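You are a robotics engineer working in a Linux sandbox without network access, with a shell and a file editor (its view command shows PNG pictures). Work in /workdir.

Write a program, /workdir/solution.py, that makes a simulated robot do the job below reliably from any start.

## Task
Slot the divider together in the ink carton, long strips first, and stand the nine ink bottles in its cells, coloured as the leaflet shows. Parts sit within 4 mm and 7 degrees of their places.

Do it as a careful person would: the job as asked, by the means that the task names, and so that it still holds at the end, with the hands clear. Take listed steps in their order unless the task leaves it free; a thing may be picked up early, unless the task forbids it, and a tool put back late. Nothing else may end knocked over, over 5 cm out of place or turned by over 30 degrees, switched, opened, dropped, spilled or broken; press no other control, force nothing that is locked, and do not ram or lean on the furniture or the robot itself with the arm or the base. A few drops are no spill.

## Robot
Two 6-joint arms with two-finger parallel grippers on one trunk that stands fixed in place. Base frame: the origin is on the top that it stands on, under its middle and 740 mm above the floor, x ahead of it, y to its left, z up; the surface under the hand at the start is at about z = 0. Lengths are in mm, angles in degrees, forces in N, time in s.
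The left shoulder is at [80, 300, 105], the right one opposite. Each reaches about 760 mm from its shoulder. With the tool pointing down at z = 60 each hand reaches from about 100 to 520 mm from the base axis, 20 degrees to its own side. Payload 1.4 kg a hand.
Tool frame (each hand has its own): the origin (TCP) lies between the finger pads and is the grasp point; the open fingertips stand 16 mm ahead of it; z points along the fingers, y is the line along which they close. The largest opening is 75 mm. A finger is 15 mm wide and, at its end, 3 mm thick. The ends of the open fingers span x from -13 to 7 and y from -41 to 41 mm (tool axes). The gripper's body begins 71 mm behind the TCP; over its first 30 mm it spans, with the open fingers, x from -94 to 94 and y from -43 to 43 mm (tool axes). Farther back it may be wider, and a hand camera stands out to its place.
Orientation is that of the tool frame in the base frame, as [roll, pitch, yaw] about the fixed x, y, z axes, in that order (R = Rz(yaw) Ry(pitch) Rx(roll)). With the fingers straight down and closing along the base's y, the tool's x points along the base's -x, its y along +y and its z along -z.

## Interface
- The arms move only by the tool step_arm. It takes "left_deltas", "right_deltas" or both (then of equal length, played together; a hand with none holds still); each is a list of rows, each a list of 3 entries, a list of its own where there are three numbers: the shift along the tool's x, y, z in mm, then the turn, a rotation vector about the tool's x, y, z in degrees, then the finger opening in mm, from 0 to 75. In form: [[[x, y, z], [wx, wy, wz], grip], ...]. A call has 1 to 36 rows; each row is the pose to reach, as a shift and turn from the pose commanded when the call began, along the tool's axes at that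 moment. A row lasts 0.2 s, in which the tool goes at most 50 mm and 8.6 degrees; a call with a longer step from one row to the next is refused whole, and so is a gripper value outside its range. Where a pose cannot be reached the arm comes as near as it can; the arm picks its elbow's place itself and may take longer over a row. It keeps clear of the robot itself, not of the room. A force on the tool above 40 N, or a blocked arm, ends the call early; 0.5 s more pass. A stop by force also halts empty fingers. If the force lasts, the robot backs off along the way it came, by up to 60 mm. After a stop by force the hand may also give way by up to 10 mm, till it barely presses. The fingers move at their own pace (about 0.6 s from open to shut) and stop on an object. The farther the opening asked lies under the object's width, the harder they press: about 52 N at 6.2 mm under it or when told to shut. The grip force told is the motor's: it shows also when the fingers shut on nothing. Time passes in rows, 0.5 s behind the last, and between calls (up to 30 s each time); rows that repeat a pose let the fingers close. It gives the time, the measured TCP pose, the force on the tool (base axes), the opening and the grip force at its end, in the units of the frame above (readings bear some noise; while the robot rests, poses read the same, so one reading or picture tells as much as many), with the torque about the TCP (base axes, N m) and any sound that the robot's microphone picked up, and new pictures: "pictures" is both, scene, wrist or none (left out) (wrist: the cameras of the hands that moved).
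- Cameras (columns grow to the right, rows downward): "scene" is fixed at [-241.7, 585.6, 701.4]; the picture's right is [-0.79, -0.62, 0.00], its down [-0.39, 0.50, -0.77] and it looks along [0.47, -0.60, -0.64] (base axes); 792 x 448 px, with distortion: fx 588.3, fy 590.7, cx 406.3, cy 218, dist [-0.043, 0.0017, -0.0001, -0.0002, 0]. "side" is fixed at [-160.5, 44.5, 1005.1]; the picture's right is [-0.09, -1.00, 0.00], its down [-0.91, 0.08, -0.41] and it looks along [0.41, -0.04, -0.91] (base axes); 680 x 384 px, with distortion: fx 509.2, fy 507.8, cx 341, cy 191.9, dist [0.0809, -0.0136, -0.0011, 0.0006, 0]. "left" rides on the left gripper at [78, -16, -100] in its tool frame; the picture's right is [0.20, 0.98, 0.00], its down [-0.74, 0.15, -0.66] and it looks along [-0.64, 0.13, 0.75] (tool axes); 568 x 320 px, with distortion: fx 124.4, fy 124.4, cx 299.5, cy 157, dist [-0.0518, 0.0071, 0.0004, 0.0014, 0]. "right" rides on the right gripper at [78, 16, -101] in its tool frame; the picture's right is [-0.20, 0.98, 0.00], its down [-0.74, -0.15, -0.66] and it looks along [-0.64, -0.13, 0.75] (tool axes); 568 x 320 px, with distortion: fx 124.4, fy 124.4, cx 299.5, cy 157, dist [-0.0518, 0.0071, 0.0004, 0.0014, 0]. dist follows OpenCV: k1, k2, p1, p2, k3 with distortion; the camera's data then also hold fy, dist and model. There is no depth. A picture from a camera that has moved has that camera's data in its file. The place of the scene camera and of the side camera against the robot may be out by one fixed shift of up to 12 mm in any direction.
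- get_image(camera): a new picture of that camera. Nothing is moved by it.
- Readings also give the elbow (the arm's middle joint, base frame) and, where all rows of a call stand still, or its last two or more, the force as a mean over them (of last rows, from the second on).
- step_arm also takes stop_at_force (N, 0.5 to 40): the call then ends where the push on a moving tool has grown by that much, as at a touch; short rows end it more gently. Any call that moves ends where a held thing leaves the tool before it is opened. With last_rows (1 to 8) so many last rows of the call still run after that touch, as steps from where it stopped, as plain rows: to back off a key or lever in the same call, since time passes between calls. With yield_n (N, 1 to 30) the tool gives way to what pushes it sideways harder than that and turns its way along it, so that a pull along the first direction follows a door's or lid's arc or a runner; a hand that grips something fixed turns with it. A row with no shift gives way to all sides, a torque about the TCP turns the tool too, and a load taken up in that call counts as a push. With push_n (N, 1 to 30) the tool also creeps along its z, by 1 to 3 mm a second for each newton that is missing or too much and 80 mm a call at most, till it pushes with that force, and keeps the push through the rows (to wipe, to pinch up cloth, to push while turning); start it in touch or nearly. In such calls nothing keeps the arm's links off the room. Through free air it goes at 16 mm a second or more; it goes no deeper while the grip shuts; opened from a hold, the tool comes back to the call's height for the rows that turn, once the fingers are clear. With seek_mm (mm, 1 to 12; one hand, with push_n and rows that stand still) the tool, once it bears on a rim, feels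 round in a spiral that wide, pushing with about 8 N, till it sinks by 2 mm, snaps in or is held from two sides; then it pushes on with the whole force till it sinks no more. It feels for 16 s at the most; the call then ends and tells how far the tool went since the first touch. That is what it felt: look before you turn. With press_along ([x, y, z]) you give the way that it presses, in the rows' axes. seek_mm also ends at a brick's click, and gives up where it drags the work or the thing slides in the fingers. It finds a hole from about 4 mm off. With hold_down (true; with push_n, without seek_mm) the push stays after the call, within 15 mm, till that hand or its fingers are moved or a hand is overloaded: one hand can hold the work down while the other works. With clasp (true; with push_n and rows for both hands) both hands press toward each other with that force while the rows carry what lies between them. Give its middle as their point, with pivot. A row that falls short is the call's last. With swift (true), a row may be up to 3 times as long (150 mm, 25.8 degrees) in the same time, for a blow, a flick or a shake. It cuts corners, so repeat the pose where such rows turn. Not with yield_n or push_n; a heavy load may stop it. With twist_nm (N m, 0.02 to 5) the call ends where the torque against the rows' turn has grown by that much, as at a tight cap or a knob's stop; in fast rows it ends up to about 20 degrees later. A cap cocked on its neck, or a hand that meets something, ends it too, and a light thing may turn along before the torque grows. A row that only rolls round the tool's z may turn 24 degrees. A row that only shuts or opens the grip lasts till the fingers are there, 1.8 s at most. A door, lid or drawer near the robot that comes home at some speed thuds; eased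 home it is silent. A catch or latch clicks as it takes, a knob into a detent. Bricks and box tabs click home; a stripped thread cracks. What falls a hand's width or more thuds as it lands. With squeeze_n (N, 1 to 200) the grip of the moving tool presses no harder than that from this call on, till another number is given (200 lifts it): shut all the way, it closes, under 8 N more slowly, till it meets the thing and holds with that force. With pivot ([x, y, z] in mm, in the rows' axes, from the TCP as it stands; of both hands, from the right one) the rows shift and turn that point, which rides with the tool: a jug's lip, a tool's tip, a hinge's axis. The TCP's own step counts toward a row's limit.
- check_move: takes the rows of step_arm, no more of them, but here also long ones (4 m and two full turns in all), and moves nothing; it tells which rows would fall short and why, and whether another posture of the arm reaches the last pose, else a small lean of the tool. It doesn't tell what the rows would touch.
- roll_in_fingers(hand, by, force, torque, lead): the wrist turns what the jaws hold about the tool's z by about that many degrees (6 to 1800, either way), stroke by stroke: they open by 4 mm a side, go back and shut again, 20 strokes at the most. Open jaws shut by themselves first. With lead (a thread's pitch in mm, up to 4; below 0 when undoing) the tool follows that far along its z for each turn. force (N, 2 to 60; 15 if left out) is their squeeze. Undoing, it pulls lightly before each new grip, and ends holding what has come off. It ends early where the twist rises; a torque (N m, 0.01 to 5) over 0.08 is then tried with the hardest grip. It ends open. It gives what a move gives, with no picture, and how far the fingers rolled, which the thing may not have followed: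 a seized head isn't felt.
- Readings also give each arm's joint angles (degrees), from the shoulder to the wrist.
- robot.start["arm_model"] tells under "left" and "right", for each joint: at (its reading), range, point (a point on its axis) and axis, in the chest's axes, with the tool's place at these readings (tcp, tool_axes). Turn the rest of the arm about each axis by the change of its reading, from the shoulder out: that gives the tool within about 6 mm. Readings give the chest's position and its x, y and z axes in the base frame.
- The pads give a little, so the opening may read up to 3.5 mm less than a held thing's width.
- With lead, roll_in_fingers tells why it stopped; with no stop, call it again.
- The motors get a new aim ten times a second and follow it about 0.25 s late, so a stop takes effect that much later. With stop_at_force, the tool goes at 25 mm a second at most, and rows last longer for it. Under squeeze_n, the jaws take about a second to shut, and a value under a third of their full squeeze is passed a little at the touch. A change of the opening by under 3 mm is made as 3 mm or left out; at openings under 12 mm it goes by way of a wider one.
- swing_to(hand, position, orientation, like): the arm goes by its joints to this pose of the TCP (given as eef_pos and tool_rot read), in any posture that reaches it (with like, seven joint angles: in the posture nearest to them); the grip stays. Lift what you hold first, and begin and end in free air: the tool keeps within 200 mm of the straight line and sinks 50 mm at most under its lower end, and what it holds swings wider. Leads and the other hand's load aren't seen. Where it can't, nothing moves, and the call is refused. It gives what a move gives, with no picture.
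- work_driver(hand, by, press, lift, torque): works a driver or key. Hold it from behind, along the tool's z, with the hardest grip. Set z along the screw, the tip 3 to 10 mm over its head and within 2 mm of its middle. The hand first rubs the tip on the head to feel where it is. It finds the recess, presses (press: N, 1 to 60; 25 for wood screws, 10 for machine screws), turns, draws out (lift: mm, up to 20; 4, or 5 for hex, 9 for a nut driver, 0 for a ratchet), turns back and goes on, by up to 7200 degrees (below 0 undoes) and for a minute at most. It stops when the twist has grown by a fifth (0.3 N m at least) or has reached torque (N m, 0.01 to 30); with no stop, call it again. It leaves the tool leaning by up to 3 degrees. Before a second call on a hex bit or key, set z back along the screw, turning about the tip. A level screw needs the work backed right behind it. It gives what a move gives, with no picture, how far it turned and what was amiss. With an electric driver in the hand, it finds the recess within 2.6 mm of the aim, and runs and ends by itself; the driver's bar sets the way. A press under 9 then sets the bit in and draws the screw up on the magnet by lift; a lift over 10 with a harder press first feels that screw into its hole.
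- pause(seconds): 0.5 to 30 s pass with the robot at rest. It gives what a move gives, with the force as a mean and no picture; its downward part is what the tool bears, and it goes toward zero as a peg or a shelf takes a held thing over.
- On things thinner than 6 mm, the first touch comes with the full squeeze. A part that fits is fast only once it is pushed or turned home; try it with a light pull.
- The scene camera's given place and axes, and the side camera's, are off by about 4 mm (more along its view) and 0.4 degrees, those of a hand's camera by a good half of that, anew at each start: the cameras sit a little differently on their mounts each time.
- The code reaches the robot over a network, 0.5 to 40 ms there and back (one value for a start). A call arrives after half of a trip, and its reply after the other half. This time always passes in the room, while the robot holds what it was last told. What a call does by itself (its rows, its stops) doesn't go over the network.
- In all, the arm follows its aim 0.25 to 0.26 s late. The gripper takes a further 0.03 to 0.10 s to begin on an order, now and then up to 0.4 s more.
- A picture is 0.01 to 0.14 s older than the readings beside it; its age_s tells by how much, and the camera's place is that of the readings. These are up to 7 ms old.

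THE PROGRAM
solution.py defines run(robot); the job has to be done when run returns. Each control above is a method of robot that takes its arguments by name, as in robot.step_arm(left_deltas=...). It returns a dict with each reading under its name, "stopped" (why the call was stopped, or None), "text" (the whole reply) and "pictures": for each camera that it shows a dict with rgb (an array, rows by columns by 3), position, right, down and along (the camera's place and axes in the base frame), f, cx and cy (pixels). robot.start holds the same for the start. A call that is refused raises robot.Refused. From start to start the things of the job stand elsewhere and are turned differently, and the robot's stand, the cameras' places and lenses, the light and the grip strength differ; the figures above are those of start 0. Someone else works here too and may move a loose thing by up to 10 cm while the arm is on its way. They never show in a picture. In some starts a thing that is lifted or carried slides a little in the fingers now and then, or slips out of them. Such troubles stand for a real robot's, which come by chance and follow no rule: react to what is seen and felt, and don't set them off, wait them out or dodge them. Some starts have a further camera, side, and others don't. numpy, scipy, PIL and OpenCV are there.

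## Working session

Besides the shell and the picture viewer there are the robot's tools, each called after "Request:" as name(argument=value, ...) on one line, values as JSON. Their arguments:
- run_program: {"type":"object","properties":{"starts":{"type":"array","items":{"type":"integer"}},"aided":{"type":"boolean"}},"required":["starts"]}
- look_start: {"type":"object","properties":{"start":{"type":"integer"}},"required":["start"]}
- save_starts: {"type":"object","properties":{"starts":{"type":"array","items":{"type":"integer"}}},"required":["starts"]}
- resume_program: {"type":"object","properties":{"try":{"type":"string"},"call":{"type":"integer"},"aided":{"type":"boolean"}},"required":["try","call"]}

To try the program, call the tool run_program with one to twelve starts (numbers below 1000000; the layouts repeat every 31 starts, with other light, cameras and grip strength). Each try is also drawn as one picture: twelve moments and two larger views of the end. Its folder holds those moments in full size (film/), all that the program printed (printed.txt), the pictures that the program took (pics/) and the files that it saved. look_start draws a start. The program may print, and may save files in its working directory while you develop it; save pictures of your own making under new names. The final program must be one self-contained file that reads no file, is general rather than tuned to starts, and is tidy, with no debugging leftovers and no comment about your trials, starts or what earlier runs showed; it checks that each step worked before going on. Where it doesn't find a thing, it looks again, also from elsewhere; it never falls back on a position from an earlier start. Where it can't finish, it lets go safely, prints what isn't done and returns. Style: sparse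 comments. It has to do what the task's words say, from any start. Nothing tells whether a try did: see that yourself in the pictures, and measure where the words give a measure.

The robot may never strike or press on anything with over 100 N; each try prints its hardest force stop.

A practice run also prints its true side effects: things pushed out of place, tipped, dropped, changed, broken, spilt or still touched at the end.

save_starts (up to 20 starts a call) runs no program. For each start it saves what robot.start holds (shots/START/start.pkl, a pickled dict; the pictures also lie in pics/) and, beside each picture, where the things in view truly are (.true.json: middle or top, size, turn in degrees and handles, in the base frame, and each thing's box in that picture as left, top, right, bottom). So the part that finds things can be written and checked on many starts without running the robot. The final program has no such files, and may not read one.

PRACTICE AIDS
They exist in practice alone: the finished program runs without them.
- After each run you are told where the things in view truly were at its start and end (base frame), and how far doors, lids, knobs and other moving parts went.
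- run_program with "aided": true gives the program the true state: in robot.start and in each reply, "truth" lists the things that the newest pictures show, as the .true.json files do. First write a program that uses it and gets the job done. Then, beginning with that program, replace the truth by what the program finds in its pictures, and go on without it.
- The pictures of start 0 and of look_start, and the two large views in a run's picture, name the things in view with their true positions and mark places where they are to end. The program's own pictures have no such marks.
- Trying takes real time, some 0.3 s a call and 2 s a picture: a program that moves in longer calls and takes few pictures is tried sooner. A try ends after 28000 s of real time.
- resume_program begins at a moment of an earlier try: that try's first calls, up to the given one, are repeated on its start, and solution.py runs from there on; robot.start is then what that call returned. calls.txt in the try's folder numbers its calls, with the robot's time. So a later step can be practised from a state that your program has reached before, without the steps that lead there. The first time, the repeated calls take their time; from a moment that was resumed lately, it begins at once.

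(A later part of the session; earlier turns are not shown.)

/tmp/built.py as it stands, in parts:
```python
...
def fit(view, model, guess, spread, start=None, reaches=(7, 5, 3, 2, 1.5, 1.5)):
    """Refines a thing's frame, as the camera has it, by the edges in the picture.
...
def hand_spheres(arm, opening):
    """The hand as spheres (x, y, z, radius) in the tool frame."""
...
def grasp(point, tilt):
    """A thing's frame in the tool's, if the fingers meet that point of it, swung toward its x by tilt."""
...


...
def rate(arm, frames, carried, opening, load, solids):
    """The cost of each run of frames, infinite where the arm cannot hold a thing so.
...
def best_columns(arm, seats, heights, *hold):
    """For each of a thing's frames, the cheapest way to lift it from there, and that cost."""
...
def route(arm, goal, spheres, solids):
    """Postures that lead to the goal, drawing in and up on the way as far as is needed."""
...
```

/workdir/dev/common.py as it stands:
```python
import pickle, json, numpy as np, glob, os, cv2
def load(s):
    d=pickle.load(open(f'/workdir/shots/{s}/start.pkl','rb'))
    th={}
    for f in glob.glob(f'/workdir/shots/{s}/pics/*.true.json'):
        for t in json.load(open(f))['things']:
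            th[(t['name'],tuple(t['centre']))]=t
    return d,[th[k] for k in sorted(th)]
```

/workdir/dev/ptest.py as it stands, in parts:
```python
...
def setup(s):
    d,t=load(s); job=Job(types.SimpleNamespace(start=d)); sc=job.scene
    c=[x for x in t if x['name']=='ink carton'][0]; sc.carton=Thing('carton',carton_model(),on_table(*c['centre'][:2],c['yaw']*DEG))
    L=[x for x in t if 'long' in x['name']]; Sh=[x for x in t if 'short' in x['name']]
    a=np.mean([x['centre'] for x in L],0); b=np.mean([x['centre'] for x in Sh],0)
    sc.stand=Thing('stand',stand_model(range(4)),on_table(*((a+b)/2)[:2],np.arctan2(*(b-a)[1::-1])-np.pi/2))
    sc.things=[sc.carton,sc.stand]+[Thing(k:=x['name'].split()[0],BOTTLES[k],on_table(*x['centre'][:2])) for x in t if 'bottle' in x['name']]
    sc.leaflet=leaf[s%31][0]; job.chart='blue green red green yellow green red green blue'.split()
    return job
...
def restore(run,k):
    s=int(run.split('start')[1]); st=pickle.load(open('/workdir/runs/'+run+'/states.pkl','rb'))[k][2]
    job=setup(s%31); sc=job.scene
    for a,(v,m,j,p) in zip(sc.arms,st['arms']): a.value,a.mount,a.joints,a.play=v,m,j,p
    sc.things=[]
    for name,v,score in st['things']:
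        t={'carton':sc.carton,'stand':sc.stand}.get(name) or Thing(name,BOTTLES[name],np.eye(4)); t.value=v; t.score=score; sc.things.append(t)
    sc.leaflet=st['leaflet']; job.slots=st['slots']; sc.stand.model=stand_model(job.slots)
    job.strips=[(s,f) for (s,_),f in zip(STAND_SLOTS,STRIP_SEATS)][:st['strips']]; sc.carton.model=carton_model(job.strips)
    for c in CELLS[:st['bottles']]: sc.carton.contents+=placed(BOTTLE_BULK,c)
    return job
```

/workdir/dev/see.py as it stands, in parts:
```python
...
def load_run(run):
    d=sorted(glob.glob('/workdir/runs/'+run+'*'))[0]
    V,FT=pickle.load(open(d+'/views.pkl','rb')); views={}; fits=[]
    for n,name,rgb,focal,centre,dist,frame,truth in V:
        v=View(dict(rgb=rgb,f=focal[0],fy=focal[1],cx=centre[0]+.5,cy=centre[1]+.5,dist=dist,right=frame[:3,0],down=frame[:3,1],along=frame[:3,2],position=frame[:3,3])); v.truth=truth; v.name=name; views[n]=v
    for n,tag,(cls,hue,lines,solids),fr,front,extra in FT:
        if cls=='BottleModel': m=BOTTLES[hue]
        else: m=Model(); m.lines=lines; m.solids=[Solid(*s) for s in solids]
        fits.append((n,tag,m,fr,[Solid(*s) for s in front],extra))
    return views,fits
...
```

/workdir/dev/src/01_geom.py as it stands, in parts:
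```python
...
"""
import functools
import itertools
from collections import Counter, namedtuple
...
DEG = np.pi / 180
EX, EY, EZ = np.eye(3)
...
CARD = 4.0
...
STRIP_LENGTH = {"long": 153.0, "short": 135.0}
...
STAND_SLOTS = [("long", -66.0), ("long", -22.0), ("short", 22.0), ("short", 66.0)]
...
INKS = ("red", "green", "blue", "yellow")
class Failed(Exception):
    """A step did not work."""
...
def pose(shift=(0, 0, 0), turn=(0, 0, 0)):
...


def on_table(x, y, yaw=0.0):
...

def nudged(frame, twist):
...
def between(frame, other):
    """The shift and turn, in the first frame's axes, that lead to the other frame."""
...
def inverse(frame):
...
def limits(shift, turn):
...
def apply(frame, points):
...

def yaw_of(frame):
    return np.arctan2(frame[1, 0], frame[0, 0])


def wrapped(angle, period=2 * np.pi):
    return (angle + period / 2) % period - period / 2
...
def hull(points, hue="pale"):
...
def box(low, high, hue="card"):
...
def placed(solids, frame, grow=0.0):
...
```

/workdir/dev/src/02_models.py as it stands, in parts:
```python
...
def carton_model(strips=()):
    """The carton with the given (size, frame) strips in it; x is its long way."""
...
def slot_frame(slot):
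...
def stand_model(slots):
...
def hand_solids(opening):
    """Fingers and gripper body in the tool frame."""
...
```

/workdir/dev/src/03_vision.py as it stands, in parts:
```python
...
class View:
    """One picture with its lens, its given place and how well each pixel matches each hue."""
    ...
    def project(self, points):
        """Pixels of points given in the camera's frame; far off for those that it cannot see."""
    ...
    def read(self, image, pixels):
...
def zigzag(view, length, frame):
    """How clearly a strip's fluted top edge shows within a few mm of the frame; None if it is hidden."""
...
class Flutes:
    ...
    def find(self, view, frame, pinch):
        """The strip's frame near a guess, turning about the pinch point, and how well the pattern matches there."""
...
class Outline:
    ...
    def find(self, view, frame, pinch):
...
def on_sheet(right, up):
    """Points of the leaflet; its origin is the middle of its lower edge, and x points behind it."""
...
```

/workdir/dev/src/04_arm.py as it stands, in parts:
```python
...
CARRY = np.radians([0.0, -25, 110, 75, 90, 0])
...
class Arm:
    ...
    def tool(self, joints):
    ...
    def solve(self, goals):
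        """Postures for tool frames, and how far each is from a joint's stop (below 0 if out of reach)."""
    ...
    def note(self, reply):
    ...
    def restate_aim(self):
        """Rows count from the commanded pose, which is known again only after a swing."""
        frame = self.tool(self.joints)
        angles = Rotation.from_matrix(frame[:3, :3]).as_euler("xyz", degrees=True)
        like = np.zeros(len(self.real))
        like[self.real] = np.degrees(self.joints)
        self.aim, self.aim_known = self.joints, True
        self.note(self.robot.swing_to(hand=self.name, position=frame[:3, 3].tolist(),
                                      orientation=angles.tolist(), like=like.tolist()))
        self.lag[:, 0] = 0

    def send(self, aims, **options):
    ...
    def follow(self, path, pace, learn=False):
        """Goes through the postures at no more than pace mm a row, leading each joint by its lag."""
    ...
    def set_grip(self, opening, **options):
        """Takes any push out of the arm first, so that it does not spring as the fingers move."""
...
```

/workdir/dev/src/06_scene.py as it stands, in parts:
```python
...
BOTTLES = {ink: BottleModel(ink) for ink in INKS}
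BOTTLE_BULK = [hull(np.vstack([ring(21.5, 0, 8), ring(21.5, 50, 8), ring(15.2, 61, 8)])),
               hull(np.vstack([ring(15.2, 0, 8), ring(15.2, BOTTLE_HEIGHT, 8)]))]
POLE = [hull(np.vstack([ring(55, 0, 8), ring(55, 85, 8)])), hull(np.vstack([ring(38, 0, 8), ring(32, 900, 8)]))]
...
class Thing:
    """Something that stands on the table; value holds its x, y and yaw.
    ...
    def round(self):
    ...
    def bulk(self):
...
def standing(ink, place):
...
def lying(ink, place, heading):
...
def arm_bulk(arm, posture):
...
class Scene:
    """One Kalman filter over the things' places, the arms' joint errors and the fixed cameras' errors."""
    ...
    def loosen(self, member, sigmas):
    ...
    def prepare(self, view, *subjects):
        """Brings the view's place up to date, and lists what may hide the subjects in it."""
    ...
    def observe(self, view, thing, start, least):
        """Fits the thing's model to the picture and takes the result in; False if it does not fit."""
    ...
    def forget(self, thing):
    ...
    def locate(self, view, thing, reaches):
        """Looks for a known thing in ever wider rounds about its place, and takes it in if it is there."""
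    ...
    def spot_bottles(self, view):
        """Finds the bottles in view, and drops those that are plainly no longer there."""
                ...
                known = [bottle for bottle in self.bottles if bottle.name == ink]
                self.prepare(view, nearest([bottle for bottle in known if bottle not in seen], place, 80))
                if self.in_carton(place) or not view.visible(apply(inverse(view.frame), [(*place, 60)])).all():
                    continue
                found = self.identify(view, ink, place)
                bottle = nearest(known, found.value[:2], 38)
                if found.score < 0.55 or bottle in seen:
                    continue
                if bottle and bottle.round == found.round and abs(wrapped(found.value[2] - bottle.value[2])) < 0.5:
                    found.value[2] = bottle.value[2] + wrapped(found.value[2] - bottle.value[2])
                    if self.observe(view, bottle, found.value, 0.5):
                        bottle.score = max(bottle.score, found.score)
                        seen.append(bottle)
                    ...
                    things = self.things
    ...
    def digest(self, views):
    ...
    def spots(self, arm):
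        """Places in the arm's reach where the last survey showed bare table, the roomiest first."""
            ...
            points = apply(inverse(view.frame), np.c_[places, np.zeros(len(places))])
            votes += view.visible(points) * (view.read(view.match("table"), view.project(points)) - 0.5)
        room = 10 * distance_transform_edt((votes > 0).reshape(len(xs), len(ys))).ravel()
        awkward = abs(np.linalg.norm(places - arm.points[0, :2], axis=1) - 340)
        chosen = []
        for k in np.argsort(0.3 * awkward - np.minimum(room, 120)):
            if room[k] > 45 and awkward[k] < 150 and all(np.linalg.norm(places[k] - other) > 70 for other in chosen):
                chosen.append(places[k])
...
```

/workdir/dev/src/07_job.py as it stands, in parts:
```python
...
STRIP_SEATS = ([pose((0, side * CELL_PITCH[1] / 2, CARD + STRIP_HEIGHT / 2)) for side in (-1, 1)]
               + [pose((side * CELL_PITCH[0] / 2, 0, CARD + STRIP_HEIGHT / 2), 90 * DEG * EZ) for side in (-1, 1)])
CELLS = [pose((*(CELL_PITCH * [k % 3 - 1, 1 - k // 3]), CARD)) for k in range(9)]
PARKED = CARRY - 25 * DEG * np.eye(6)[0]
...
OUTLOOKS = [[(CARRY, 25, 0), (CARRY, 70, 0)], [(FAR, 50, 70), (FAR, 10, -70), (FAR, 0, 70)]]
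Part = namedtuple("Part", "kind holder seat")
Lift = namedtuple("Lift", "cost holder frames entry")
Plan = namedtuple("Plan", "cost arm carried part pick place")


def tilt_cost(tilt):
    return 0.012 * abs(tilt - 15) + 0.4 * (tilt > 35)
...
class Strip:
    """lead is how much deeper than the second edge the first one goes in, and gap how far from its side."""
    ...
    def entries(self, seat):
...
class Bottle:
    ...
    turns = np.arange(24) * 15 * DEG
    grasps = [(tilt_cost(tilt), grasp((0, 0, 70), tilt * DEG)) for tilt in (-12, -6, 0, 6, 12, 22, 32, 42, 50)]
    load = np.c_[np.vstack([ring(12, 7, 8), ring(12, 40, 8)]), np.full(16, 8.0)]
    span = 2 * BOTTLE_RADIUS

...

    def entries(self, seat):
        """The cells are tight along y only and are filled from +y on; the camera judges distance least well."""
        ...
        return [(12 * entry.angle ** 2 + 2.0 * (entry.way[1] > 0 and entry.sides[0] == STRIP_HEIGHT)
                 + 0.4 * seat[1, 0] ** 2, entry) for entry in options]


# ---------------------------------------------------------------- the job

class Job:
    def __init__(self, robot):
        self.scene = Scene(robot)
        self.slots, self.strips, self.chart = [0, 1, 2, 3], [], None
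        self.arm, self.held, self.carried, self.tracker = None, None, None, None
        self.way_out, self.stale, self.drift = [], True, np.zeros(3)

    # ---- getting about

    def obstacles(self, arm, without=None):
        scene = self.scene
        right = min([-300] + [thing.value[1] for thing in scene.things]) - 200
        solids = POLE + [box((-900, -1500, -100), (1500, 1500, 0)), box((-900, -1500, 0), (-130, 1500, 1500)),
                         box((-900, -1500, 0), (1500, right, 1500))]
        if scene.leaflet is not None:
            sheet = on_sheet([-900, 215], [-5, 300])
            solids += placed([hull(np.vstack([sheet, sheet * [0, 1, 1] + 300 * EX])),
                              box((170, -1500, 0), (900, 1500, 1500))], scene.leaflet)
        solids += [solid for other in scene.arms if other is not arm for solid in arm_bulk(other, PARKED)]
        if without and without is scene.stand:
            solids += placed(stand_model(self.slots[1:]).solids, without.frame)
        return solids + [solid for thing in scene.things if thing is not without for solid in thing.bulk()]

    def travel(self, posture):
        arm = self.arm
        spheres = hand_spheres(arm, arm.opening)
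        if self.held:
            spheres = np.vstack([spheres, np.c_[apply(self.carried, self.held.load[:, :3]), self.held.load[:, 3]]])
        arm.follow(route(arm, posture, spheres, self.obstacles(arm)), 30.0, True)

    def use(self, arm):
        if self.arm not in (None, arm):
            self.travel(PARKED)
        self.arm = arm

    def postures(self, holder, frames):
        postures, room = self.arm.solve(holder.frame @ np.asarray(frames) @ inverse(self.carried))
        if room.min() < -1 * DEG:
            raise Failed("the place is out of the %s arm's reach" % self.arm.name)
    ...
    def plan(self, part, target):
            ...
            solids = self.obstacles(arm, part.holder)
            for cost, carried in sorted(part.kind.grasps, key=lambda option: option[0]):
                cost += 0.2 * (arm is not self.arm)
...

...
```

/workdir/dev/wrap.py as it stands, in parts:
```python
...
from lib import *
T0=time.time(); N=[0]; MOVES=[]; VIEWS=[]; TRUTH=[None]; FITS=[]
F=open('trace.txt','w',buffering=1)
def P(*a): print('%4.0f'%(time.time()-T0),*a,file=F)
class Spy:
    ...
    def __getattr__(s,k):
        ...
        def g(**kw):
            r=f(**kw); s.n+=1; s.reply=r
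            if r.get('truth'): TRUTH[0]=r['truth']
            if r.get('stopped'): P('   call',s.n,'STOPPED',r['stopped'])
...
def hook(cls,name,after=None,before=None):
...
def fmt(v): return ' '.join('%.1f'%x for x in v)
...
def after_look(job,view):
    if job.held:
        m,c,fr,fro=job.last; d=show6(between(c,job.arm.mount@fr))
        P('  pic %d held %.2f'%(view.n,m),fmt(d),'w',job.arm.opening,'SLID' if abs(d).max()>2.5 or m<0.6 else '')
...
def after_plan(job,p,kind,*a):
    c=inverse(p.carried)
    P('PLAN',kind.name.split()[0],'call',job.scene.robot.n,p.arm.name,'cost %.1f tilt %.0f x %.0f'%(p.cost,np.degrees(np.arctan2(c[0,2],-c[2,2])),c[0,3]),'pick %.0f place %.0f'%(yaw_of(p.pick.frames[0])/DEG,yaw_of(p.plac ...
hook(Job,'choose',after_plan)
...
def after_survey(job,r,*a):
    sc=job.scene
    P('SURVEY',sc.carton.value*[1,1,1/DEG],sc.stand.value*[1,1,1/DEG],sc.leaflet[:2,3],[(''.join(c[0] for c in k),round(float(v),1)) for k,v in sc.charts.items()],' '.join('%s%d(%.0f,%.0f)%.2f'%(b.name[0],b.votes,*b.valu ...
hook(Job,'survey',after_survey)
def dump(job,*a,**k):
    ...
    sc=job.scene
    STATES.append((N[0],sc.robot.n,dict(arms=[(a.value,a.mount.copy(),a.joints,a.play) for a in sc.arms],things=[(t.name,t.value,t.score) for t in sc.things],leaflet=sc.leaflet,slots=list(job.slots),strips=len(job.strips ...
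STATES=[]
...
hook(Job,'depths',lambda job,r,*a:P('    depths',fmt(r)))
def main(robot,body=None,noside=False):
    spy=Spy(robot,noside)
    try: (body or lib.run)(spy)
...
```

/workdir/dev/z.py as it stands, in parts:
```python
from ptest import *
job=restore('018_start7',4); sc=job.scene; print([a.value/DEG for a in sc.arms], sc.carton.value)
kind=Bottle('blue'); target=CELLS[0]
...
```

```bash
cd /workdir/dev; python3 - <<'E'
def sub(path, old, new):
    s=open(path).read()
    assert s.count(old)==1, (path, old, s.count(old))
    open(path,'w').write(s.replace(old,new))
sub('src/01_geom.py','''def yaw_of(frame):
    return np.arctan2(frame[1, 0], frame[0, 0])


''','')
sub('src/01_geom.py','import functools\n','import contextlib\nimport functools\n')
open('lib.py','a').write('def yaw_of(frame): return np.arctan2(frame[1, 0], frame[0, 0])\n')
sub('src/06_scene.py','''                if bottle and bottle.round == found.round and abs(wrapped(found.value[2] - bottle.value[2])) < 0.5:
                    found.value[2] = bottle.value[2] + wrapped(found.value[2] - bottle.value[2])
''','''                if bottle and bottle.frame[:3, 2] @ found.frame[:3, 2] > 0.9:
''')
p='src/04_arm.py'
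sub(p,'''        self.note(self.robot.swing_to(hand=self.name, position=frame[:3, 3].tolist(),
                                      orientation=angles.tolist(), like=like.tolist()))
        self.lag[:, 0] = 0
''','''        with contextlib.suppress(self.robot.Refused):
            self.note(self.robot.swing_to(hand=self.name, position=frame[:3, 3].tolist(),
                                          orientation=angles.tolist(), like=like.tolist()))
        self.lag[:, 0] = 0
''')
p='src/07_job.py'
s=open(p).read()
i=s.index('# ---------------------------------------------------------------- the job')
head=s[:i]
head=head.replace('''Plan = namedtuple("Plan", "cost arm carried part pick place")
''','''Plan = namedtuple("Plan", "cost arm carried part pick place")
TABLE = Thing("table", None, (0, 0, 0))
NO_LIFT = Lift(np.inf, None, None, None)
''')
head=head.replace('''for tilt in (-12, -6, 0, 6, 12, 22, 32, 42, 50)]
''','''for tilt in (-12, -6, 0, 6, 12, 22, 32, 42, 50)]
    side_grasps = [(0.3 * (tilt < 0), grasp((0, 0, 70), tilt * DEG)) for tilt in (-90, -76, -63, -55, 55, 63, 76, 90)]
''')
open(p,'w').write(head+'''# ---------------------------------------------------------------- the job

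class Job:
    def __init__(self, robot):
        self.robot, self.scene = robot, Scene(robot)
        self.slots, self.strips, self.chart, self.filled = [0, 1, 2, 3], [], (), 0
        self.arm, self.held, self.carried, self.tracker = None, None, None, None
        self.way_out, self.stale, self.drift = [], True, np.zeros(3)

    # ---- getting about

    def obstacles(self, arm, without=None):
        scene = self.scene
        right = min([-300] + [thing.value[1] for thing in scene.things]) - 200
        solids = POLE + [box((-900, -1500, -100), (1500, 1500, 0)), box((-900, -1500, 0), (-130, 1500, 1500)),
                         box((-900, -1500, 0), (1500, right, 1500))]
        if scene.leaflet is not None:
            sheet = on_sheet([-900, 215], [-5, 300])
            solids += placed([hull(np.vstack([sheet, sheet * [0, 1, 1] + 300 * EX])),
                              box((170, -1500, 0), (900, 1500, 1500))], scene.leaflet)
        solids += [solid for other in scene.arms if other is not arm for solid in arm_bulk(other, PARKED)]
        if without and without is scene.stand:
            solids += placed(stand_model(self.slots[1:]).solids, without.frame)
        return solids + [solid for thing in scene.things if thing is not without for solid in thing.bulk()]

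    def travel(self, posture):
        arm = self.arm
        spheres = hand_spheres(arm, arm.opening)
        if self.held:
            spheres = np.vstack([spheres, np.c_[apply(self.carried, self.held.load[:, :3]), self.held.load[:, 3]]])
        arm.follow(route(arm, posture, spheres, self.obstacles(arm)), 30.0, True)

    def use(self, arm):
        if self.arm not in (None, arm):
            self.travel(PARKED)
        self.arm = arm

    def postures(self, holder, frames):
        postures, room = self.arm.solve(holder.frame @ np.asarray(frames) @ inverse(self.carried))
        if room.min() < -1 * DEG:
            raise Failed("the place is out of the %s arm's reach" % self.arm.name)
        return postures

    def glide(self, holder, frames, pace, learn=True):
        self.arm.follow(self.postures(holder, frames), pace, learn)

    def steer(self, holder, frame, shift, turn, **options):
        return self.arm.steer(holder.frame @ frame, self.carried, limits(shift, turn), **options)

    def approach(self, lift):
        """Goes to the top of a lift, looks about, and notes the way back out of it."""
        self.travel(self.postures(lift.holder, lift.frames[-1:])[0])
        self.scene.spot_bottles(self.look() if lift.holder is TABLE else self.check(lift.holder, 15))
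        self.way_out = self.postures(lift.holder, lift.frames)

    def withdraw(self):
        """Rises straight up at first, then along the lift that the hand came down."""
        arm, way, self.way_out = self.arm, self.way_out, []
        heights = [arm.tool(posture)[2, 3] - arm.frame[2, 3] for posture in way]
        above = [k for k, height in enumerate(heights) if height > 10]
        if above:
            posture, room = arm.solve(pose(heights[above[0]] * EZ) @ arm.frame)
            arm.follow([posture if room > 0 else way[above[0]]], 7.0)
        if above[1:]:
            arm.follow(way[above[1:]], 15.0, arm.aim_known)

    # ---- looking

    def survey(self):
        """Looks over the table from more and more places, till all that is needed has been found."""
        scene = self.scene
        if self.arm:
            self.travel(PARKED)
        for arm in scene.arms:
            arm.follow([np.r_[arm.posture[0], CARRY[1:]], PARKED], 35.0)
        scene.views, views = [], [scene.look(eye) for eye in scene.cameras + scene.arms]
        for outlooks in OUTLOOKS:
            for arm in scene.arms:
                for posture, heading, roll in outlooks:
                    goal = posture + np.radians([heading, 0, 0, 0, 0, roll])
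                    arm.follow([np.r_[arm.posture[0], CARRY[1:5], arm.posture[5]], goal], 35.0, True)
                    views.append(scene.look(arm))
                arm.follow([np.r_[arm.posture[0], CARRY[1:]], PARKED], 35.0, True)
            scene.digest(views)
            views = []
            self.chart = max(scene.charts, key=scene.charts.get, default=())
            found = scene.carton and scene.stand and not scene.carton.lost and not scene.stand.lost
            if found and scene.chart_known and not self.missing():
                break
        if not (found and self.chart):
            raise Failed("the carton, the stand or the leaflet is nowhere to be seen")
        self.stale = False

    def missing(self):
        wanted = Counter(self.chart[self.filled + isinstance(self.held, Bottle):])
        return wanted - Counter(bottle.name for bottle in self.scene.bottles)

    def look(self):
        """A picture from the working hand, which also tells how the part now sits between the fingers."""
        arm, kind, scene = self.arm, self.held, self.scene
        view = scene.look(arm)
        if kind:
            if arm.opening < 0.5 * kind.width:
                raise Failed("the %s has slipped out" % kind.name)
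            scene.prepare(view)
            guess = inverse(arm.mount) @ self.carried
            self.tracker = self.tracker or kind.tracker(view, kind, guess)
            frame, match = self.tracker.find(view, guess, apply(inverse(self.carried), 8 * EZ))
            self.last = match, self.carried, frame, view.in_front #DEV
            if match > 0.55:
                self.carried = arm.mount @ frame
            view.hand = view.hand + placed(kind.model.solids, inverse(arm.mount) @ self.carried, 2.0)
        return view

    def check(self, thing, leeway, may_be_hidden=False):
        """Measures where the thing stands before the hand; fails if that is not as expected."""
        scene, view = self.scene, self.look()
        if thing.name in INKS:
            scene.observe(view, scene.carton, scene.carton.value, 0.7)
        before = inverse(view.frame) @ thing.frame
        scene.loosen(thing, thing.jitter)
        if not (scene.locate(view, thing, (0, 25) if may_be_hidden else (0, 25, 120)) or may_be_hidden):
            thing.lost = self.stale = True
            if thing.name in INKS:
                scene.forget(thing)
                scene.upset = True
                scene.spot_bottles(view)
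                self.stale = bool(self.missing())
            raise Failed("the %s is no longer there" % thing.name)
        moved = np.linalg.norm(between(before, inverse(view.frame) @ thing.frame) * [1, 1, 1, 60, 60, 60 * (thing.name not in INKS)])
        self.out = moved #DEV
        if moved > leeway:
            raise Failed("the %s has moved" % thing.name)
        return view

    # ---- planning

    def plan_pick(self, arm, part, carried, solids):
        kind, frame = part.kind, part.holder.frame
        seats = [frame @ part.seat @ pose(turn=turn * EZ) for turn in kind.turns]
        frames, costs = best_columns(arm, seats, kind.pick_heights, carried, kind.wide, kind.load, solids)
        return Lift(costs.min(), part.holder, inverse(frame) @ frames[costs.argmin()], None)

    def into(self, kind, target):
        """A goal: for an arm and its grasp, the best way down into a seat in the carton."""
        def goal(arm, carried, solids):
            carton, hold = self.scene.carton, (carried, kind.ajar, kind.load, solids)
            seats = [target @ pose(turn=turn * EZ) for turn in kind.turns]
            frames, costs = best_columns(arm, carton.frame @ seats, kind.place_heights, *hold)
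            options = [(costs[k] + cost + 0.15 * entry.way @ self.drift, k, entry)
                       for k in np.flatnonzero(costs < np.inf) for cost, entry in kind.entries(seats[k])]
            if not options:
                return NO_LIFT
            slanted = [[entry.frame(0, kind.lead), entry.frame(-kind.gap, -5)] for _, _, entry in options]
            totals = 0.5 * rate(arm, carton.frame @ np.array(slanted), *hold) + [option[0] for option in options]
            _, k, entry = options[totals.argmin()]
            return Lift(totals.min(), carton, inverse(carton.frame) @ frames[k], entry)
        return goal

    def aside(self, kind, upright, onward):
        """A goal: the best way to set a bottle on the table so that the onward goal can be reached from there."""
        @functools.cache
        def rests(arm):
            places = self.scene.spots(arm)
            options = [standing(kind.ink, place) for place in places] if upright else [
                lying(kind.ink, place, np.arctan2(*(arm.points[0, :2] - place)[::-1]) + turn)
                for place in places[:4] for turn in np.radians([0, -50, 50])]
            fit_ones = (rest for rest in options if onward is None or self.plan(Part(kind, rest, np.eye(4)), onward))
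            return list(itertools.islice(fit_ones, 3))

        def goal(arm, carried, solids):
            seats = [rest.frame @ pose(turn=turn * EZ) for rest in rests(arm) for turn in kind.turns]
            if not seats:
                return NO_LIFT
            frames, costs = best_columns(arm, seats, kind.pick_heights, carried, kind.wide, kind.load, solids)
            return Lift(costs.min(), TABLE, frames[costs.argmin()], None)
        return goal

    def plan(self, part, goal):
        """The best arm and grasp that take the part from where it is to the goal; None if there is none."""
        best, least = None, np.inf
        grasps = part.kind.side_grasps if isinstance(part.holder, Fallen) else part.kind.grasps
        for arm in self.scene.arms:
            solids = self.obstacles(arm, part.holder)
            for cost, carried in sorted(grasps, key=lambda option: option[0]):
                cost += 0.2 * (arm is not self.arm)
                pick = cost < least and self.plan_pick(arm, part, carried, solids)
                place = pick and cost + pick.cost < least and goal(arm, carried, solids)
                if place and cost + pick.cost + place.cost < least:
                    least = cost + pick.cost + place.cost
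                    best = Plan(least, arm, carried, part, pick, place)
        return best

    def choose(self, kind, target):
        """The next move. A bottle that cannot go straight to its seat is first stood up, turned or moved."""
        scene, seat = self.scene, self.into(kind, target)
        if isinstance(kind, Strip):
            options = [([Part(kind, scene.stand, slot_frame(slot)) for slot in self.slots[:1] if slot == len(self.strips)], seat)]
        else:
            bottles = sorted((bottle for bottle in scene.bottles if bottle.name == kind.ink), key=lambda bottle:
                             np.linalg.norm(bottle.value[:2] - scene.carton.value[:2]) - 2000 * min(bottle.score, 0.8))
            upright, fallen = ([Part(kind, bottle, np.eye(4)) for bottle in bottles if bottle.round == stands]
                               for stands in (True, False))
            stand_up = self.aside(kind, True, seat)
            options = [(fallen, stand_up), (fallen, self.aside(kind, False, stand_up)), (upright, seat), (upright, stand_up)]
        for parts, goal in options:
            plans = []
            for part in parts:
                plans += filter(None, [self.plan(part, goal)])
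                if plans and plans[-1].cost < 4:
                    break
            if plans:
                return min(plans, key=lambda plan: plan.cost)
        self.stale = scene.upset = True
        raise Failed("no %s is in sight and in reach" % kind.name)

    def replan(self, target):
        """The way on for the part that is held."""
        kind, seat = self.held, self.into(self.held, target)
        goals = [seat] if isinstance(kind, Strip) else [seat, self.aside(kind, True, seat), self.aside(kind, False, None)]
        for goal in goals:
            place = goal(self.arm, self.carried, self.obstacles(self.arm))
            if place.cost < np.inf:
                return place
        raise Failed("the %s cannot reach its seat" % kind.name)

    # ---- taking and placing

    def take(self, plan):
        arm, kind, holder, frames = plan.arm, plan.part.kind, plan.part.holder, plan.pick.frames
        self.use(arm)
        self.carried, arm.grip = plan.carried, kind.wide
        self.approach(plan.pick)
        if rate(arm, holder.frame @ frames[None], self.carried, kind.wide - 4, kind.load, self.obstacles(arm, holder))[0] == np.inf:
            raise Failed("the way to the %s is no longer free" % kind.name)
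        self.glide(holder, frames[-2:0:-1], 15.0)
        self.check(holder, 8)
        self.steer(holder, frames[1], 3.0, 2.0)
        self.glide(holder, frames[:1], 8.0)
        self.check(holder, 5)
        self.steer(holder, frames[0], (1.5, 1.0, 1.3), (1, 1.5, 1.2))
        self.way_out = self.postures(holder, frames)
        away = between(self.carried, inverse(arm.frame) @ holder.frame @ frames[0])
        arm.set_grip(0.0, squeeze_n=kind.squeeze)
        if not max(kind.width - 4.5, 1.5) < arm.opening < kind.width + 2:
            raise Failed("the %s is not between the fingers" % kind.name)
        self.held, self.carried, self.tracker = kind, nudged(self.carried, away * [1, 0, 1, 0, 1, 0]), None
        if holder is self.scene.stand:
            holder.model = stand_model(self.slots[1:])
            self.slots.pop(0)
        else:
            self.scene.forget(holder)
        self.look()
        self.withdraw()

    def depths(self, entry):
        self.check(self.scene.carton, 20, True)
        return entry.depths(inverse(self.scene.carton.frame) @ self.arm.frame @ self.carried)

    def enter(self, entry):
        """Dips the first edge in, lays it against its side, and goes on down till the second edge is in too."""
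        kind, carton = self.held, self.scene.carton
        gap, dip, push = kind.gap, kind.dip, kind.push
        for _ in range(3):
            self.check(carton, 15)
            self.steer(carton, entry.frame(-gap, -5), (1.3, 1.3, 2.5), (1.2, 0.8, 1.2))
            dipped = entry.frame(-gap, dip)
            self.glide(carton, [dipped], 3.0)
            self.steer(carton, dipped, (2.0, 2.0, 1.2), 1.5, tries=2, learn=False)
            if self.depths(entry)[0] > dip / 2:
                self.steer(carton, dipped, (2.0, 1.5, 1.4), (1.5, 1.0, 1.5), tries=2, learn=False)
                deep = kind.lead + 3.5
                way = [entry.frame(push, dip + 0.5), entry.frame(push + 2.5, deep), entry.frame(push + 3.5, deep, kind.late_slant)]
                self.glide(carton, way, 2.0, False)
                self.drift += entry.way
                if self.depths(entry).min() > (deep - kind.lead * kind.late_slant) * 0.45:
                    return
                NOTE('second edge caught') #DEV
                self.glide(carton, [entry.frame(0, kind.lead - 2), entry.frame(0, dip)], 3.0, False)
                push += 1.5
            else:
                NOTE('first edge caught') #DEV
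                gap += 1.0
            self.glide(carton, [entry.frame(-gap, -5)], 4.0, False)
        raise Failed("the %s has caught on an edge" % kind.name)

    def insert(self, place):
        kind, carton, entry = self.held, place.holder, place.entry
        floor = entry.sides[0]

        def level(depth):
            return entry.frame(-kind.play, depth, 0)

        self.approach(place)
        self.glide(carton, [*place.frames[-2:-1], entry.frame(-kind.gap, -5)], 10.0)
        self.enter(entry)
        if isinstance(kind, Strip):
            depth = floor - (5 if kind.size == "long" else 25)
            self.glide(carton, [level(kind.lead + 3.5), level(depth)], 2.5, False)
            self.check(carton, 10, True)
            self.steer(carton, level(depth), (2, 1.0, 2.5), (1, 1.2, 0.8), tries=4, learn=False)
        for _ in range(3):
            self.glide(carton, [level(floor + 1.5)], 4.0, False)
            left = (entry.sides - self.depths(entry)).mean()
            if left < 1.5:
                break
        if left > 3.5:
            raise Failed("the %s does not go down" % kind.name)
        self.let_go(kind.ajar)

    def lower(self, most):
        """Lowers the held part till something bears it, and lets it go."""
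        arm, start = self.arm, self.arm.frame
        for depth in np.arange(5, most, 5.0):
            posture, room = arm.solve(pose(-depth * EZ) @ start)
            if room < -1 * DEG:
                break
            arm.follow([posture], 5.0)
            if arm.frame[2, 3] > start[2, 3] - depth + 4.5:
                break
        self.let_go(self.held.wide)

    def set_down(self, place):
        self.approach(place)
        self.glide(TABLE, [*place.frames[-2:1:-1], pose(14 * EZ) @ place.frames[0]], 12.0)
        self.lower(40)
        self.withdraw()
        self.scene.spot_bottles(self.look())
        self.stale = bool(self.missing())

    def let_go(self, opening):
        self.held = None
        self.arm.set_grip(opening)

    def recover(self):
        arm, scene = self.arm, self.scene
        if self.held:
            arm.note(self.robot.pause(seconds=1.0))
            if arm.opening < 0.5 * self.held.width:
                self.held, self.stale, scene.upset = None, True, True
                for bottle in scene.bottles:
                    bottle.score = 0.0
        if arm:
            if not self.held and arm.grip == 0:
                self.let_go(Bottle.ajar)
            self.withdraw()
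        for arm in scene.arms:
            if not arm.aim_known:
                arm.restate_aim()
        if self.stale:
            self.survey()

    def put(self, kind, target):
        """Brings a part of this kind to its seat, starting over from wherever a try goes wrong."""
        reason = None
        for _ in range(14):
            try:
                self.recover()
                if self.held:
                    place = self.replan(target)
                else:
                    plan = self.choose(kind, target)
                    self.take(plan)
                    place = plan.place
                if place.entry:
                    return self.insert(place)
                self.set_down(place)
            except Failed as trouble:
                NOTE(trouble) #DEV
                if str(trouble) == str(reason) and "in sight" in str(trouble): #DEV
                    raise #DEV
                reason = trouble
        raise Failed(reason)

    def confirm_strips(self, view):
        scene = self.scene
        scene.prepare(view, scene.carton)
        frame = inverse(view.frame) @ scene.carton.frame
        view.in_front += placed(scene.carton.model.solids[:4], frame, 1.0)
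        return [zigzag(view, STRIP_LENGTH[size], frame @ seat) or 0 for size, seat in self.strips]

    def confirm_bottle(self, view, kind, cell):
        scene = self.scene
        scene.prepare(view)
        guess = inverse(view.frame) @ scene.carton.frame @ cell
        found = fit(view, kind.model, guess, np.diag(limits((3, 2, 4), (1, 1, 0.01)) ** 2))
        return found.support, found.count, between(guess, found.frame)[:3]

    def work(self):
        scene = self.scene
        for (size, _), seat in zip(STAND_SLOTS, STRIP_SEATS):
            self.put(Strip(size), seat)
            self.strips.append((size, seat))
            scene.carton.model = carton_model(self.strips)
            self.withdraw()
            CHECK(self.confirm_strips(self.check(scene.carton, 20, True)))
        for ink, cell in zip(self.chart, CELLS):
            self.put(Bottle(ink), cell)
            self.withdraw()
            CHECK(*self.confirm_bottle(self.check(scene.carton, 20, True), Bottle(ink), cell))
            scene.carton.contents += placed(BOTTLE_BULK, cell)
            self.filled += 1
        self.travel(PARKED)


def run(robot):
    Job(robot).work()
''')
# dev wrapper
p='wrap.py'
sub(p,'''            r=f(**kw); s.n+=1; s.reply=r
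''','''            if k=='step_arm' and DROP[0] is not None:
                key=[x for x in kw if x.endswith('_deltas')][0]; rows=kw[key]
                if DROP[0]<len(rows)*0.2:
                    i=max(int(DROP[0]/0.2),0); DROP[0]=None
                    rows=[[a,b,50.0 if j>=i else c] for j,(a,b,c) in enumerate(rows[:i+2])]
                    f(**{**kw,key:rows}); r=dict(f(**{key:[[[0,0,0],[0,0,0],0.0]]},pictures='none')); s.n+=2; s.reply=r
                    r['stopped']='FORCED: the held thing left the tool'; P('   call',s.n,'STOPPED',r['stopped']); return r
                DROP[0]-=len(rows)*0.2+0.5
            r=f(**kw); s.n+=1; s.reply=r
''')
sub(p,'T0=time.time();','DROP=[None]; CFG={}; T0=time.time();')
sub(p,'''    if job.held:
        m,c,fr,fro=job.last;''','''    if job.held and job.tracker is not CFG.get('tracker'):
        CFG['tracker']=job.tracker; DROP[0]=None
        if CFG['rng'].random()<CFG.get('drops' if job.held.width>CARD else 'strip_drops',0) and CFG.get('most',9)>0:
            CFG['most']=CFG.get('most',9)-1; DROP[0]=CFG['rng'].uniform(*CFG.get('when',(1.0,7.0))); P('DROP in %.1f s'%DROP[0])
    if job.held:
        m,c,fr,fro=job.last;''')
sub(p,''''way',p.place.entry.way.round(),'angle %.0f'%(p.place.entry.angle/DEG))''','''*(['way',p.place.entry.way.round(),'angle %.0f'%(p.place.entry.angle/DEG)] if p.place.entry else ['ASIDE',p.place.frames[0][:3,3].round(),p.place.frames[0][:3,2].round(1)]),type(p.part.holder).__name__,p.part.holder.value.round(1))''')
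sub(p,'''' '.join('%s%d(%.0f,%.0f)%.2f'%(b.name[0],b.votes,*b.value[:2],b.score) for b in sc.bottles))''','''' '.join('%s%d(%.0f,%.0f%s)%.2f'%(b.name[0],b.votes,*b.value[:2],'' if b.round else ',LYING %.0f'%(b.value[2]/DEG),b.score) for b in sc.bottles))
    if sc.upset:
        T={}
        for v in VIEWS[-len(sc.views):]:
            for t in v[-1] or []:
                if 'bottle' in t['name'] and (t['tilt']>3 or t['centre'][2]>45): T[(t['name'][0],*np.round(t['centre'][:2],-1))]=t
        P('TRUE fallen',*['%s(%s)t%d'%(t['name'][0],fmt(t['centre']),t['tilt']) for t in T.values()])''')
sub(p,'''things=[(t.name,t.value,t.score) for t in sc.things]''','''things=[(t.name,t.value,t.score) for t in sc.things],views=[v.n for v in sc.views],cams=[c.value for c in sc.cameras]''')
sub(p,'''def main(robot,body=None,noside=False):
''','''hook(Scene,'identify',lambda sc,r,view,ink,place:sc.last_scores[1] and P('      identify pic',view.n,ink,fmt(r.value[:2]),'%.2f %.2f'%sc.last_scores))
hook(Job,'lower',lambda job,r,*a:P('    lowered to',fmt((job.arm.frame@job.carried)[:3,3])))
def main(robot,body=None,noside=False,**cfg):
    CFG.update(cfg,rng=np.random.default_rng(int(np.asarray(robot.start['pictures']['scene']['rgb'],int).sum())))
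''')
sub('ptest.py',"sc.carton=Thing('carton',carton_model(),on_table(*c['centre'][:2],c['yaw']*DEG))","sc.carton=Thing('carton',carton_model(),(*c['centre'][:2],c['yaw']*DEG))")
sub('ptest.py',"stand_model(range(4)),on_table(*((a+b)/2)","stand_model(range(4)),(*((a+b)/2)")
sub('ptest.py',"BOTTLES[k],on_table(*x['centre'][:2]))","BOTTLES[k],(*x['centre'][:2],0))")
sub('ptest.py',"or Thing(name,BOTTLES[name],np.eye(4));","or (Thing if len(v)==3 else Fallen)(name,BOTTLES[name],v);")
E
cat > /tmp/t.py <<'E'
import sys; sys.path.insert(0,'/workdir/dev')
from ptest import *
for s in (0,5,7):
    job=setup(s); sc=job.scene; d,t=load(s)
    for cam in sc.cameras:
        v=View(d['pictures'][cam.name]); v.eye=cam; v.hand=[]; v.room=POLE; v.place=functools.partial(nudged,cam.given); sc.views.append(v)
    job.slots=[]; sc.stand.model=stand_model([]); job.strips=[(s_,f) for (s_,_),f in zip(STAND_SLOTS,STRIP_SEATS)]; sc.carton.model=carton_model(job.strips)
    print(s,[p.round() for p in sc.spots(sc.arms[1])])
    b=[b for b in sc.bottles if b.name=='yellow'][0]; sc.forget(b)
    for h in range(0,360,60):
        f=lying('yellow',b.value[:2],h*DEG); sc.things.append(f); t0=time.time()
        try:
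            p=job.choose(Bottle('yellow'),CELLS[4]); c=inverse(p.carried)
            print(h,b.value,p.arm.name,'%.1f tilt %.0f'%(p.cost,np.degrees(np.arctan2(c[0,2],-c[2,2]))),p.place.frames[0][:3,3].round(),p.place.frames[0][:3,2].round(1),'%.0fs'%(time.time()-t0))
        except Failed as e: print(h,e,'%.0fs'%(time.time()-t0))
        sc.forget(f)
E
python3 /tmp/t.py
```

```text
0 [array([-40., 150.]), array([ 40., 130.]), array([ 220., -530.]), array([ 330., -100.]), array([ -40., -490.]), array([ 440., -320.]), array([240., -90.]), array([110., 150.]), array([150., -80.]), array([ 250., -310.])]
0 no yellow bottle is in sight and in reach 2s
60 [379.   2.   0.] left 5.9 tilt -63 [ 50. 510.   0.] [0. 0. 1.] 9s
120 [379.   2.   0.] left 6.5 tilt -63 [ 50. 510.   0.] [0. 0. 1.] 15s
180 [379.   2.   0.] left 5.2 tilt -55 [ 50. 590.   0.] [0. 0. 1.] 15s
240 [379.   2.   0.] left 4.3 tilt 63 [ 50. 590.   0.] [0. 0. 1.] 15s
300 [379.   2.   0.] right 5.7 tilt -55 [-40. 150.   0.] [0. 0. 1.] 8s
5 [array([150.,  40.]), array([110., 100.]), array([ -40., -690.]), array([ 120., -110.]), array([ -40., -550.]), array([130., -40.]), array([ -30., -620.]), array([ 40., 120.]), array([220.,  30.]), array([ -40., -130.])]
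0 no yellow bottle is in sight and in reach 24s
60 [ 350. -419.    0.] right 1.6 tilt -90 [160.  78.  20.] [-0.3 -1.   0. ] 25s
120 [ 350. -419.    0.] right 1.3 tilt -90 [160.  78.  20.] [-0.3 -1.   0. ] 24s
180 [ 350. -419.    0.] right 1.3 tilt -90 [160.  78.  20.] [-0.3 -1.   0. ] 22s
240 [ 350. -419.    0.] right 4.0 tilt -55 [ -40. -690.    0.] [0. 0. 1.] 8s
300 no yellow bottle is in sight and in reach 22s
7 [array([ 130., -630.]), array([ 120., -700.]), array([ 160., -760.]), array([ 120., -560.]), array([130.,  30.]), array([ 190., -670.]), array([  90., -770.]), array([  60., -660.]), array([ 190., -590.]), array([110., 100.])]
0 no yellow bottle is in sight and in reach 1s
60 [ 502. -577.    0.] right 3.3 tilt -90 [ 138. -669.   20.] [-0.2  1.   0. ] 12s
120 [ 502. -577.    0.] right 5.1 tilt -55 [ 130. -630.    0.] [0. 0. 1.] 7s
180 [ 502. -577.    0.] right 3.9 tilt -55 [ 130. -630.    0.] [0. 0. 1.] 7s
240 [ 502. -577.    0.] right 6.0 tilt 63 [ 160. -760.    0.] [0. 0. 1.] 7s
300 no yellow bottle is in sight and in reach 1s
```

```bash
cd /workdir/dev; cat > /tmp/t2.py <<'E'
import sys; sys.path.insert(0,'/workdir/dev')
from ptest import *
from see import load_run
ims=[]
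for run in ['018_start1','018_start3','018_start5','018_start7','018_start10','018_start11']:
    job=restore(run,0); sc=job.scene; views,_=load_run(run)
    st=pickle.load(open('/workdir/runs/'+run+'/states.pkl','rb'))[0]
    for n in range(1,st[0]+1):
        v=views[n]; arm={a.name:a for a in sc.arms}.get(v.name)
        v.eye=types.SimpleNamespace(value=0); v.place=lambda x,f=v.frame:f
        v.hand=placed(hand_solids(75),inverse(arm.mount),2.0) if arm else []; v.room=POLE+[s for a in sc.arms if a is not arm for s in arm_bulk(a,PARKED)]; sc.views.append(v)
    sp=sc.spots(sc.arms[1]); im=np.clip(sc.last_room*2,0,255).astype(np.uint8); im=cv2.cvtColor(cv2.resize(im,None,fx=3,fy=3,interpolation=0),cv2.COLOR_GRAY2BGR)
    im[im[...,0]==0]=(60,0,0)
    px=lambda p:(int((p[1]+800)*.3),int((p[0]+40)*.3))
    for k,p in enumerate(sp): cv2.putText(im,str(k),px(p),0,0.4,(0,0,255))
    for t in sc.things: cv2.circle(im,px(t.value),3,(0,255,0),-1)
    ims.append(im[::-1,::-1].copy())
sheet(ims,2)
E
python3 /tmp/t2.py
```

```text
(no output)
```

View /tmp/m.png

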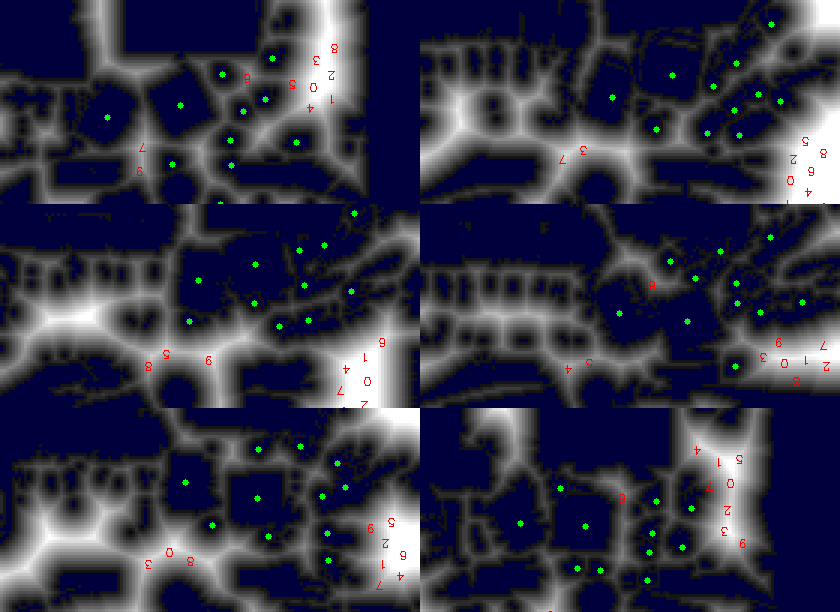

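```bash
cd /workdir/dev; cat > ed.py <<'E'
def sub(path, old, new):
    s=open(path).read()
    assert s.count(old)==1, (path, old, s.count(old))
    open(path,'w').write(s.replace(old,new))
E
python3 - <<'E'
from ed import sub
p='src/06_scene.py'
sub(p,'''view.project(points)) - 0.5)
        room = 10 * distance_transform_edt((votes > 0).reshape(len(xs), len(ys))).ravel()
''','''view.project(points)) - 0.4)
        room = 10 * distance_transform_edt(np.pad((votes > 0).reshape(len(xs), len(ys)), 1))[1:-1, 1:-1].ravel()
''')
sub(p,'''        for k in np.argsort(0.3 * awkward - np.minimum(room, 120)):
''','''        for k in np.argsort(0.3 * awkward + 0.1 * np.linalg.norm(places - self.carton.value[:2], axis=1) - np.minimum(room, 90)):
''')
p='src/07_job.py'
sub(p,'''    side_grasps = [(0.3 * (tilt < 0), grasp((0, 0, 70), tilt * DEG)) for tilt in (-90, -76, -63, -55, 55, 63, 76, 90)]
''','')
sub(p,'''                 + 0.4 * seat[1, 0] ** 2, entry) for entry in options]
''','''                 + 0.4 * seat[1, 0] ** 2, entry) for entry in options]


class BottleByCap(Bottle):
    """A fallen bottle, taken so that it can be stood up."""

    grasps = [(0.3 * (tilt < 0), grasp((0, 0, 70), tilt * DEG)) for tilt in (-63, -55, 55, 63)]


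class BottleByBody(Bottle):
    """A fallen bottle, taken so that it can be laid down another way round."""

    width, wide = 2 * BOTTLE_RADIUS, 62.0
    grasps = [(abs(tilt - 90) / 60, grasp((0, 0, 30), sign * tilt * DEG)) for tilt in range(54, 127, 18) for sign in (1, -1)]
''')
sub(p,'''    def aside(self, kind, upright, onward):
        """A goal: the best way to set a bottle on the table so that the onward goal can be reached from there."""
''','''    def aside(self, kind, upright, onward):
        """A goal: the best way to set a bottle on the table so that the onward goal can be reached from there."""
        next_kind = (Bottle if upright else BottleByCap)(kind.ink)

''')
sub(p,'''if onward is None or self.plan(Part(kind, rest, np.eye(4)), onward))''','''if self.plan(Part(next_kind, rest, np.eye(4)), onward))''')
sub(p,'''        grasps = part.kind.side_grasps if isinstance(part.holder, Fallen) else part.kind.grasps
''','')
sub(p,'sorted(grasps,','sorted(part.kind.grasps,')
s=open(p).read()
i=s.index('    def choose(self'); j=s.index('    # ---- taking and placing')
s=s[:i]+'''    def goals(self, kind, target):
        """Where a part may go next, each with the way to hold it: to its seat, or else by way of the table."""
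        seat = self.into(kind, target)
        if isinstance(kind, Strip):
            return [(kind, seat)]
        upright, by_body = self.aside(kind, True, seat), BottleByBody(kind.ink)
        return [(BottleByCap(kind.ink), upright), (by_body, self.aside(by_body, False, upright)), (kind, seat), (kind, upright)]

    def parts(self, kind):
        """The parts that can be taken in this way, the likeliest first."""
        scene = self.scene
        if isinstance(kind, Strip):
            return [Part(kind, scene.stand, slot_frame(slot)) for slot in self.slots[:1] if slot == len(self.strips)]
        bottles = [bottle for bottle in scene.bottles if bottle.name == kind.ink and bottle.round == (type(kind) is Bottle)]
        bottles.sort(key=lambda b: np.linalg.norm(b.value[:2] - scene.carton.value[:2]) - 2000 * min(b.score, 0.8))
        return [Part(kind, bottle, np.eye(4)) for bottle in bottles]

    def choose(self, kind, target):
        for way, goal in self.goals(kind, target):
            plans = []
            for part in self.parts(way):
                plans += filter(None, [self.plan(part, goal)])
                if plans and plans[-1].cost < 4:
                    break
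            if plans:
                return min(plans, key=lambda plan: plan.cost)
        self.stale = self.scene.upset = True
        raise Failed("no %s is in sight and in reach" % kind.name)

    def replan(self, kind, target):
        """The way on for the part that is held."""
        for way, goal in self.goals(kind, target):
            if type(way) is type(self.held):
                place = goal(self.arm, self.carried, self.obstacles(self.arm))
                if place.cost < np.inf:
                    return place
        raise Failed("there is no way on for the %s" % kind.name)

'''+s[j:]
s=s.replace('place = self.replan(target)','place = self.replan(kind, target)')
open(p,'w').write(s)
E
python3 /tmp/t.py
cat > ../solution.py <<'E'
import sys
sys.path.insert(0,'/workdir/dev')
import wrap
def run(robot):
    wrap.main(robot,noside=True,drops=0.4,most=4)
E
```

```text
0 [array([ 40., 130.]), array([320., -90.]), array([ 330., -500.]), array([120., 140.]), array([240., -90.]), array([170., -70.]), array([ 410., -290.]), array([ 460., -360.]), array([ 160., -510.]), array([ 270., -540.])]
0 no yellow bottle is in sight and in reach 26s
60 [379.   2.   0.] left 2.8 tilt -54 [438. 178.  20.] [-1.   0.3  0. ] 27s
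120 [379.   2.   0.] right 3.8 tilt -90 [ 368. -491.   20.] [-1.  -0.2  0. ] 27s
180 [379.   2.   0.] left 6.0 tilt -55 [420. 310.   0.] [0. 0. 1.] 14s
240 [379.   2.   0.] left 5.2 tilt 63 [420. 310.   0.] [0. 0. 1.] 8s
300 [379.   2.   0.] right 5.4 tilt -55 [320. -90.   0.] [0. 0. 1.] 7s
5 [array([150.,  30.]), array([130., -50.]), array([110.,  90.]), array([ 390., -520.]), array([ 310., -500.]), array([ 190., -130.]), array([ 180., -600.]), array([ 300., -360.]), array([ 240., -180.]), array([220.,  40.])]
0 no yellow bottle is in sight and in reach 13s
60 [ 350. -419.    0.] right 1.3 tilt -90 [160.  68.  20.] [-0.3 -1.   0. ] 13s
120 [ 350. -419.    0.] right 1.1 tilt -90 [160.  68.  20.] [-0.3 -1.   0. ] 13s
180 [ 350. -419.    0.] right 1.1 tilt -90 [160.  68.  20.] [-0.3 -1.   0. ] 13s
240 [ 350. -419.    0.] right 3.9 tilt -55 [130. -50.   0.] [0. 0. 1.] 9s
300 no yellow bottle is in sight and in reach 14s
7 [array([ 180., -620.]), array([ 110., -630.]), array([130.,  20.]), array([ 140., -560.]), array([ 390., -570.]), array([ 150., -690.]), array([ 390., -390.]), array([ 370., -210.]), array([ 460., -140.]), array([  90., -110.])]
0 no yellow bottle is in sight and in reach 13s
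60 [ 502. -577.    0.] right 3.9 tilt -90 [  84. -660.   20.] [0.7 0.8 0. ] 13s
120 [ 502. -577.    0.] right 5.3 tilt -55 [ 180. -620.    0.] [0. 0. 1.] 8s
180 [ 502. -577.    0.] right 4.1 tilt -55 [ 180. -620.    0.] [0. 0. 1.] 8s
240 [ 502. -577.    0.] right 6.3 tilt 63 [ 180. -620.    0.] [0. 0. 1.] 8s
300 no yellow bottle is in sight and in reach 13s
```

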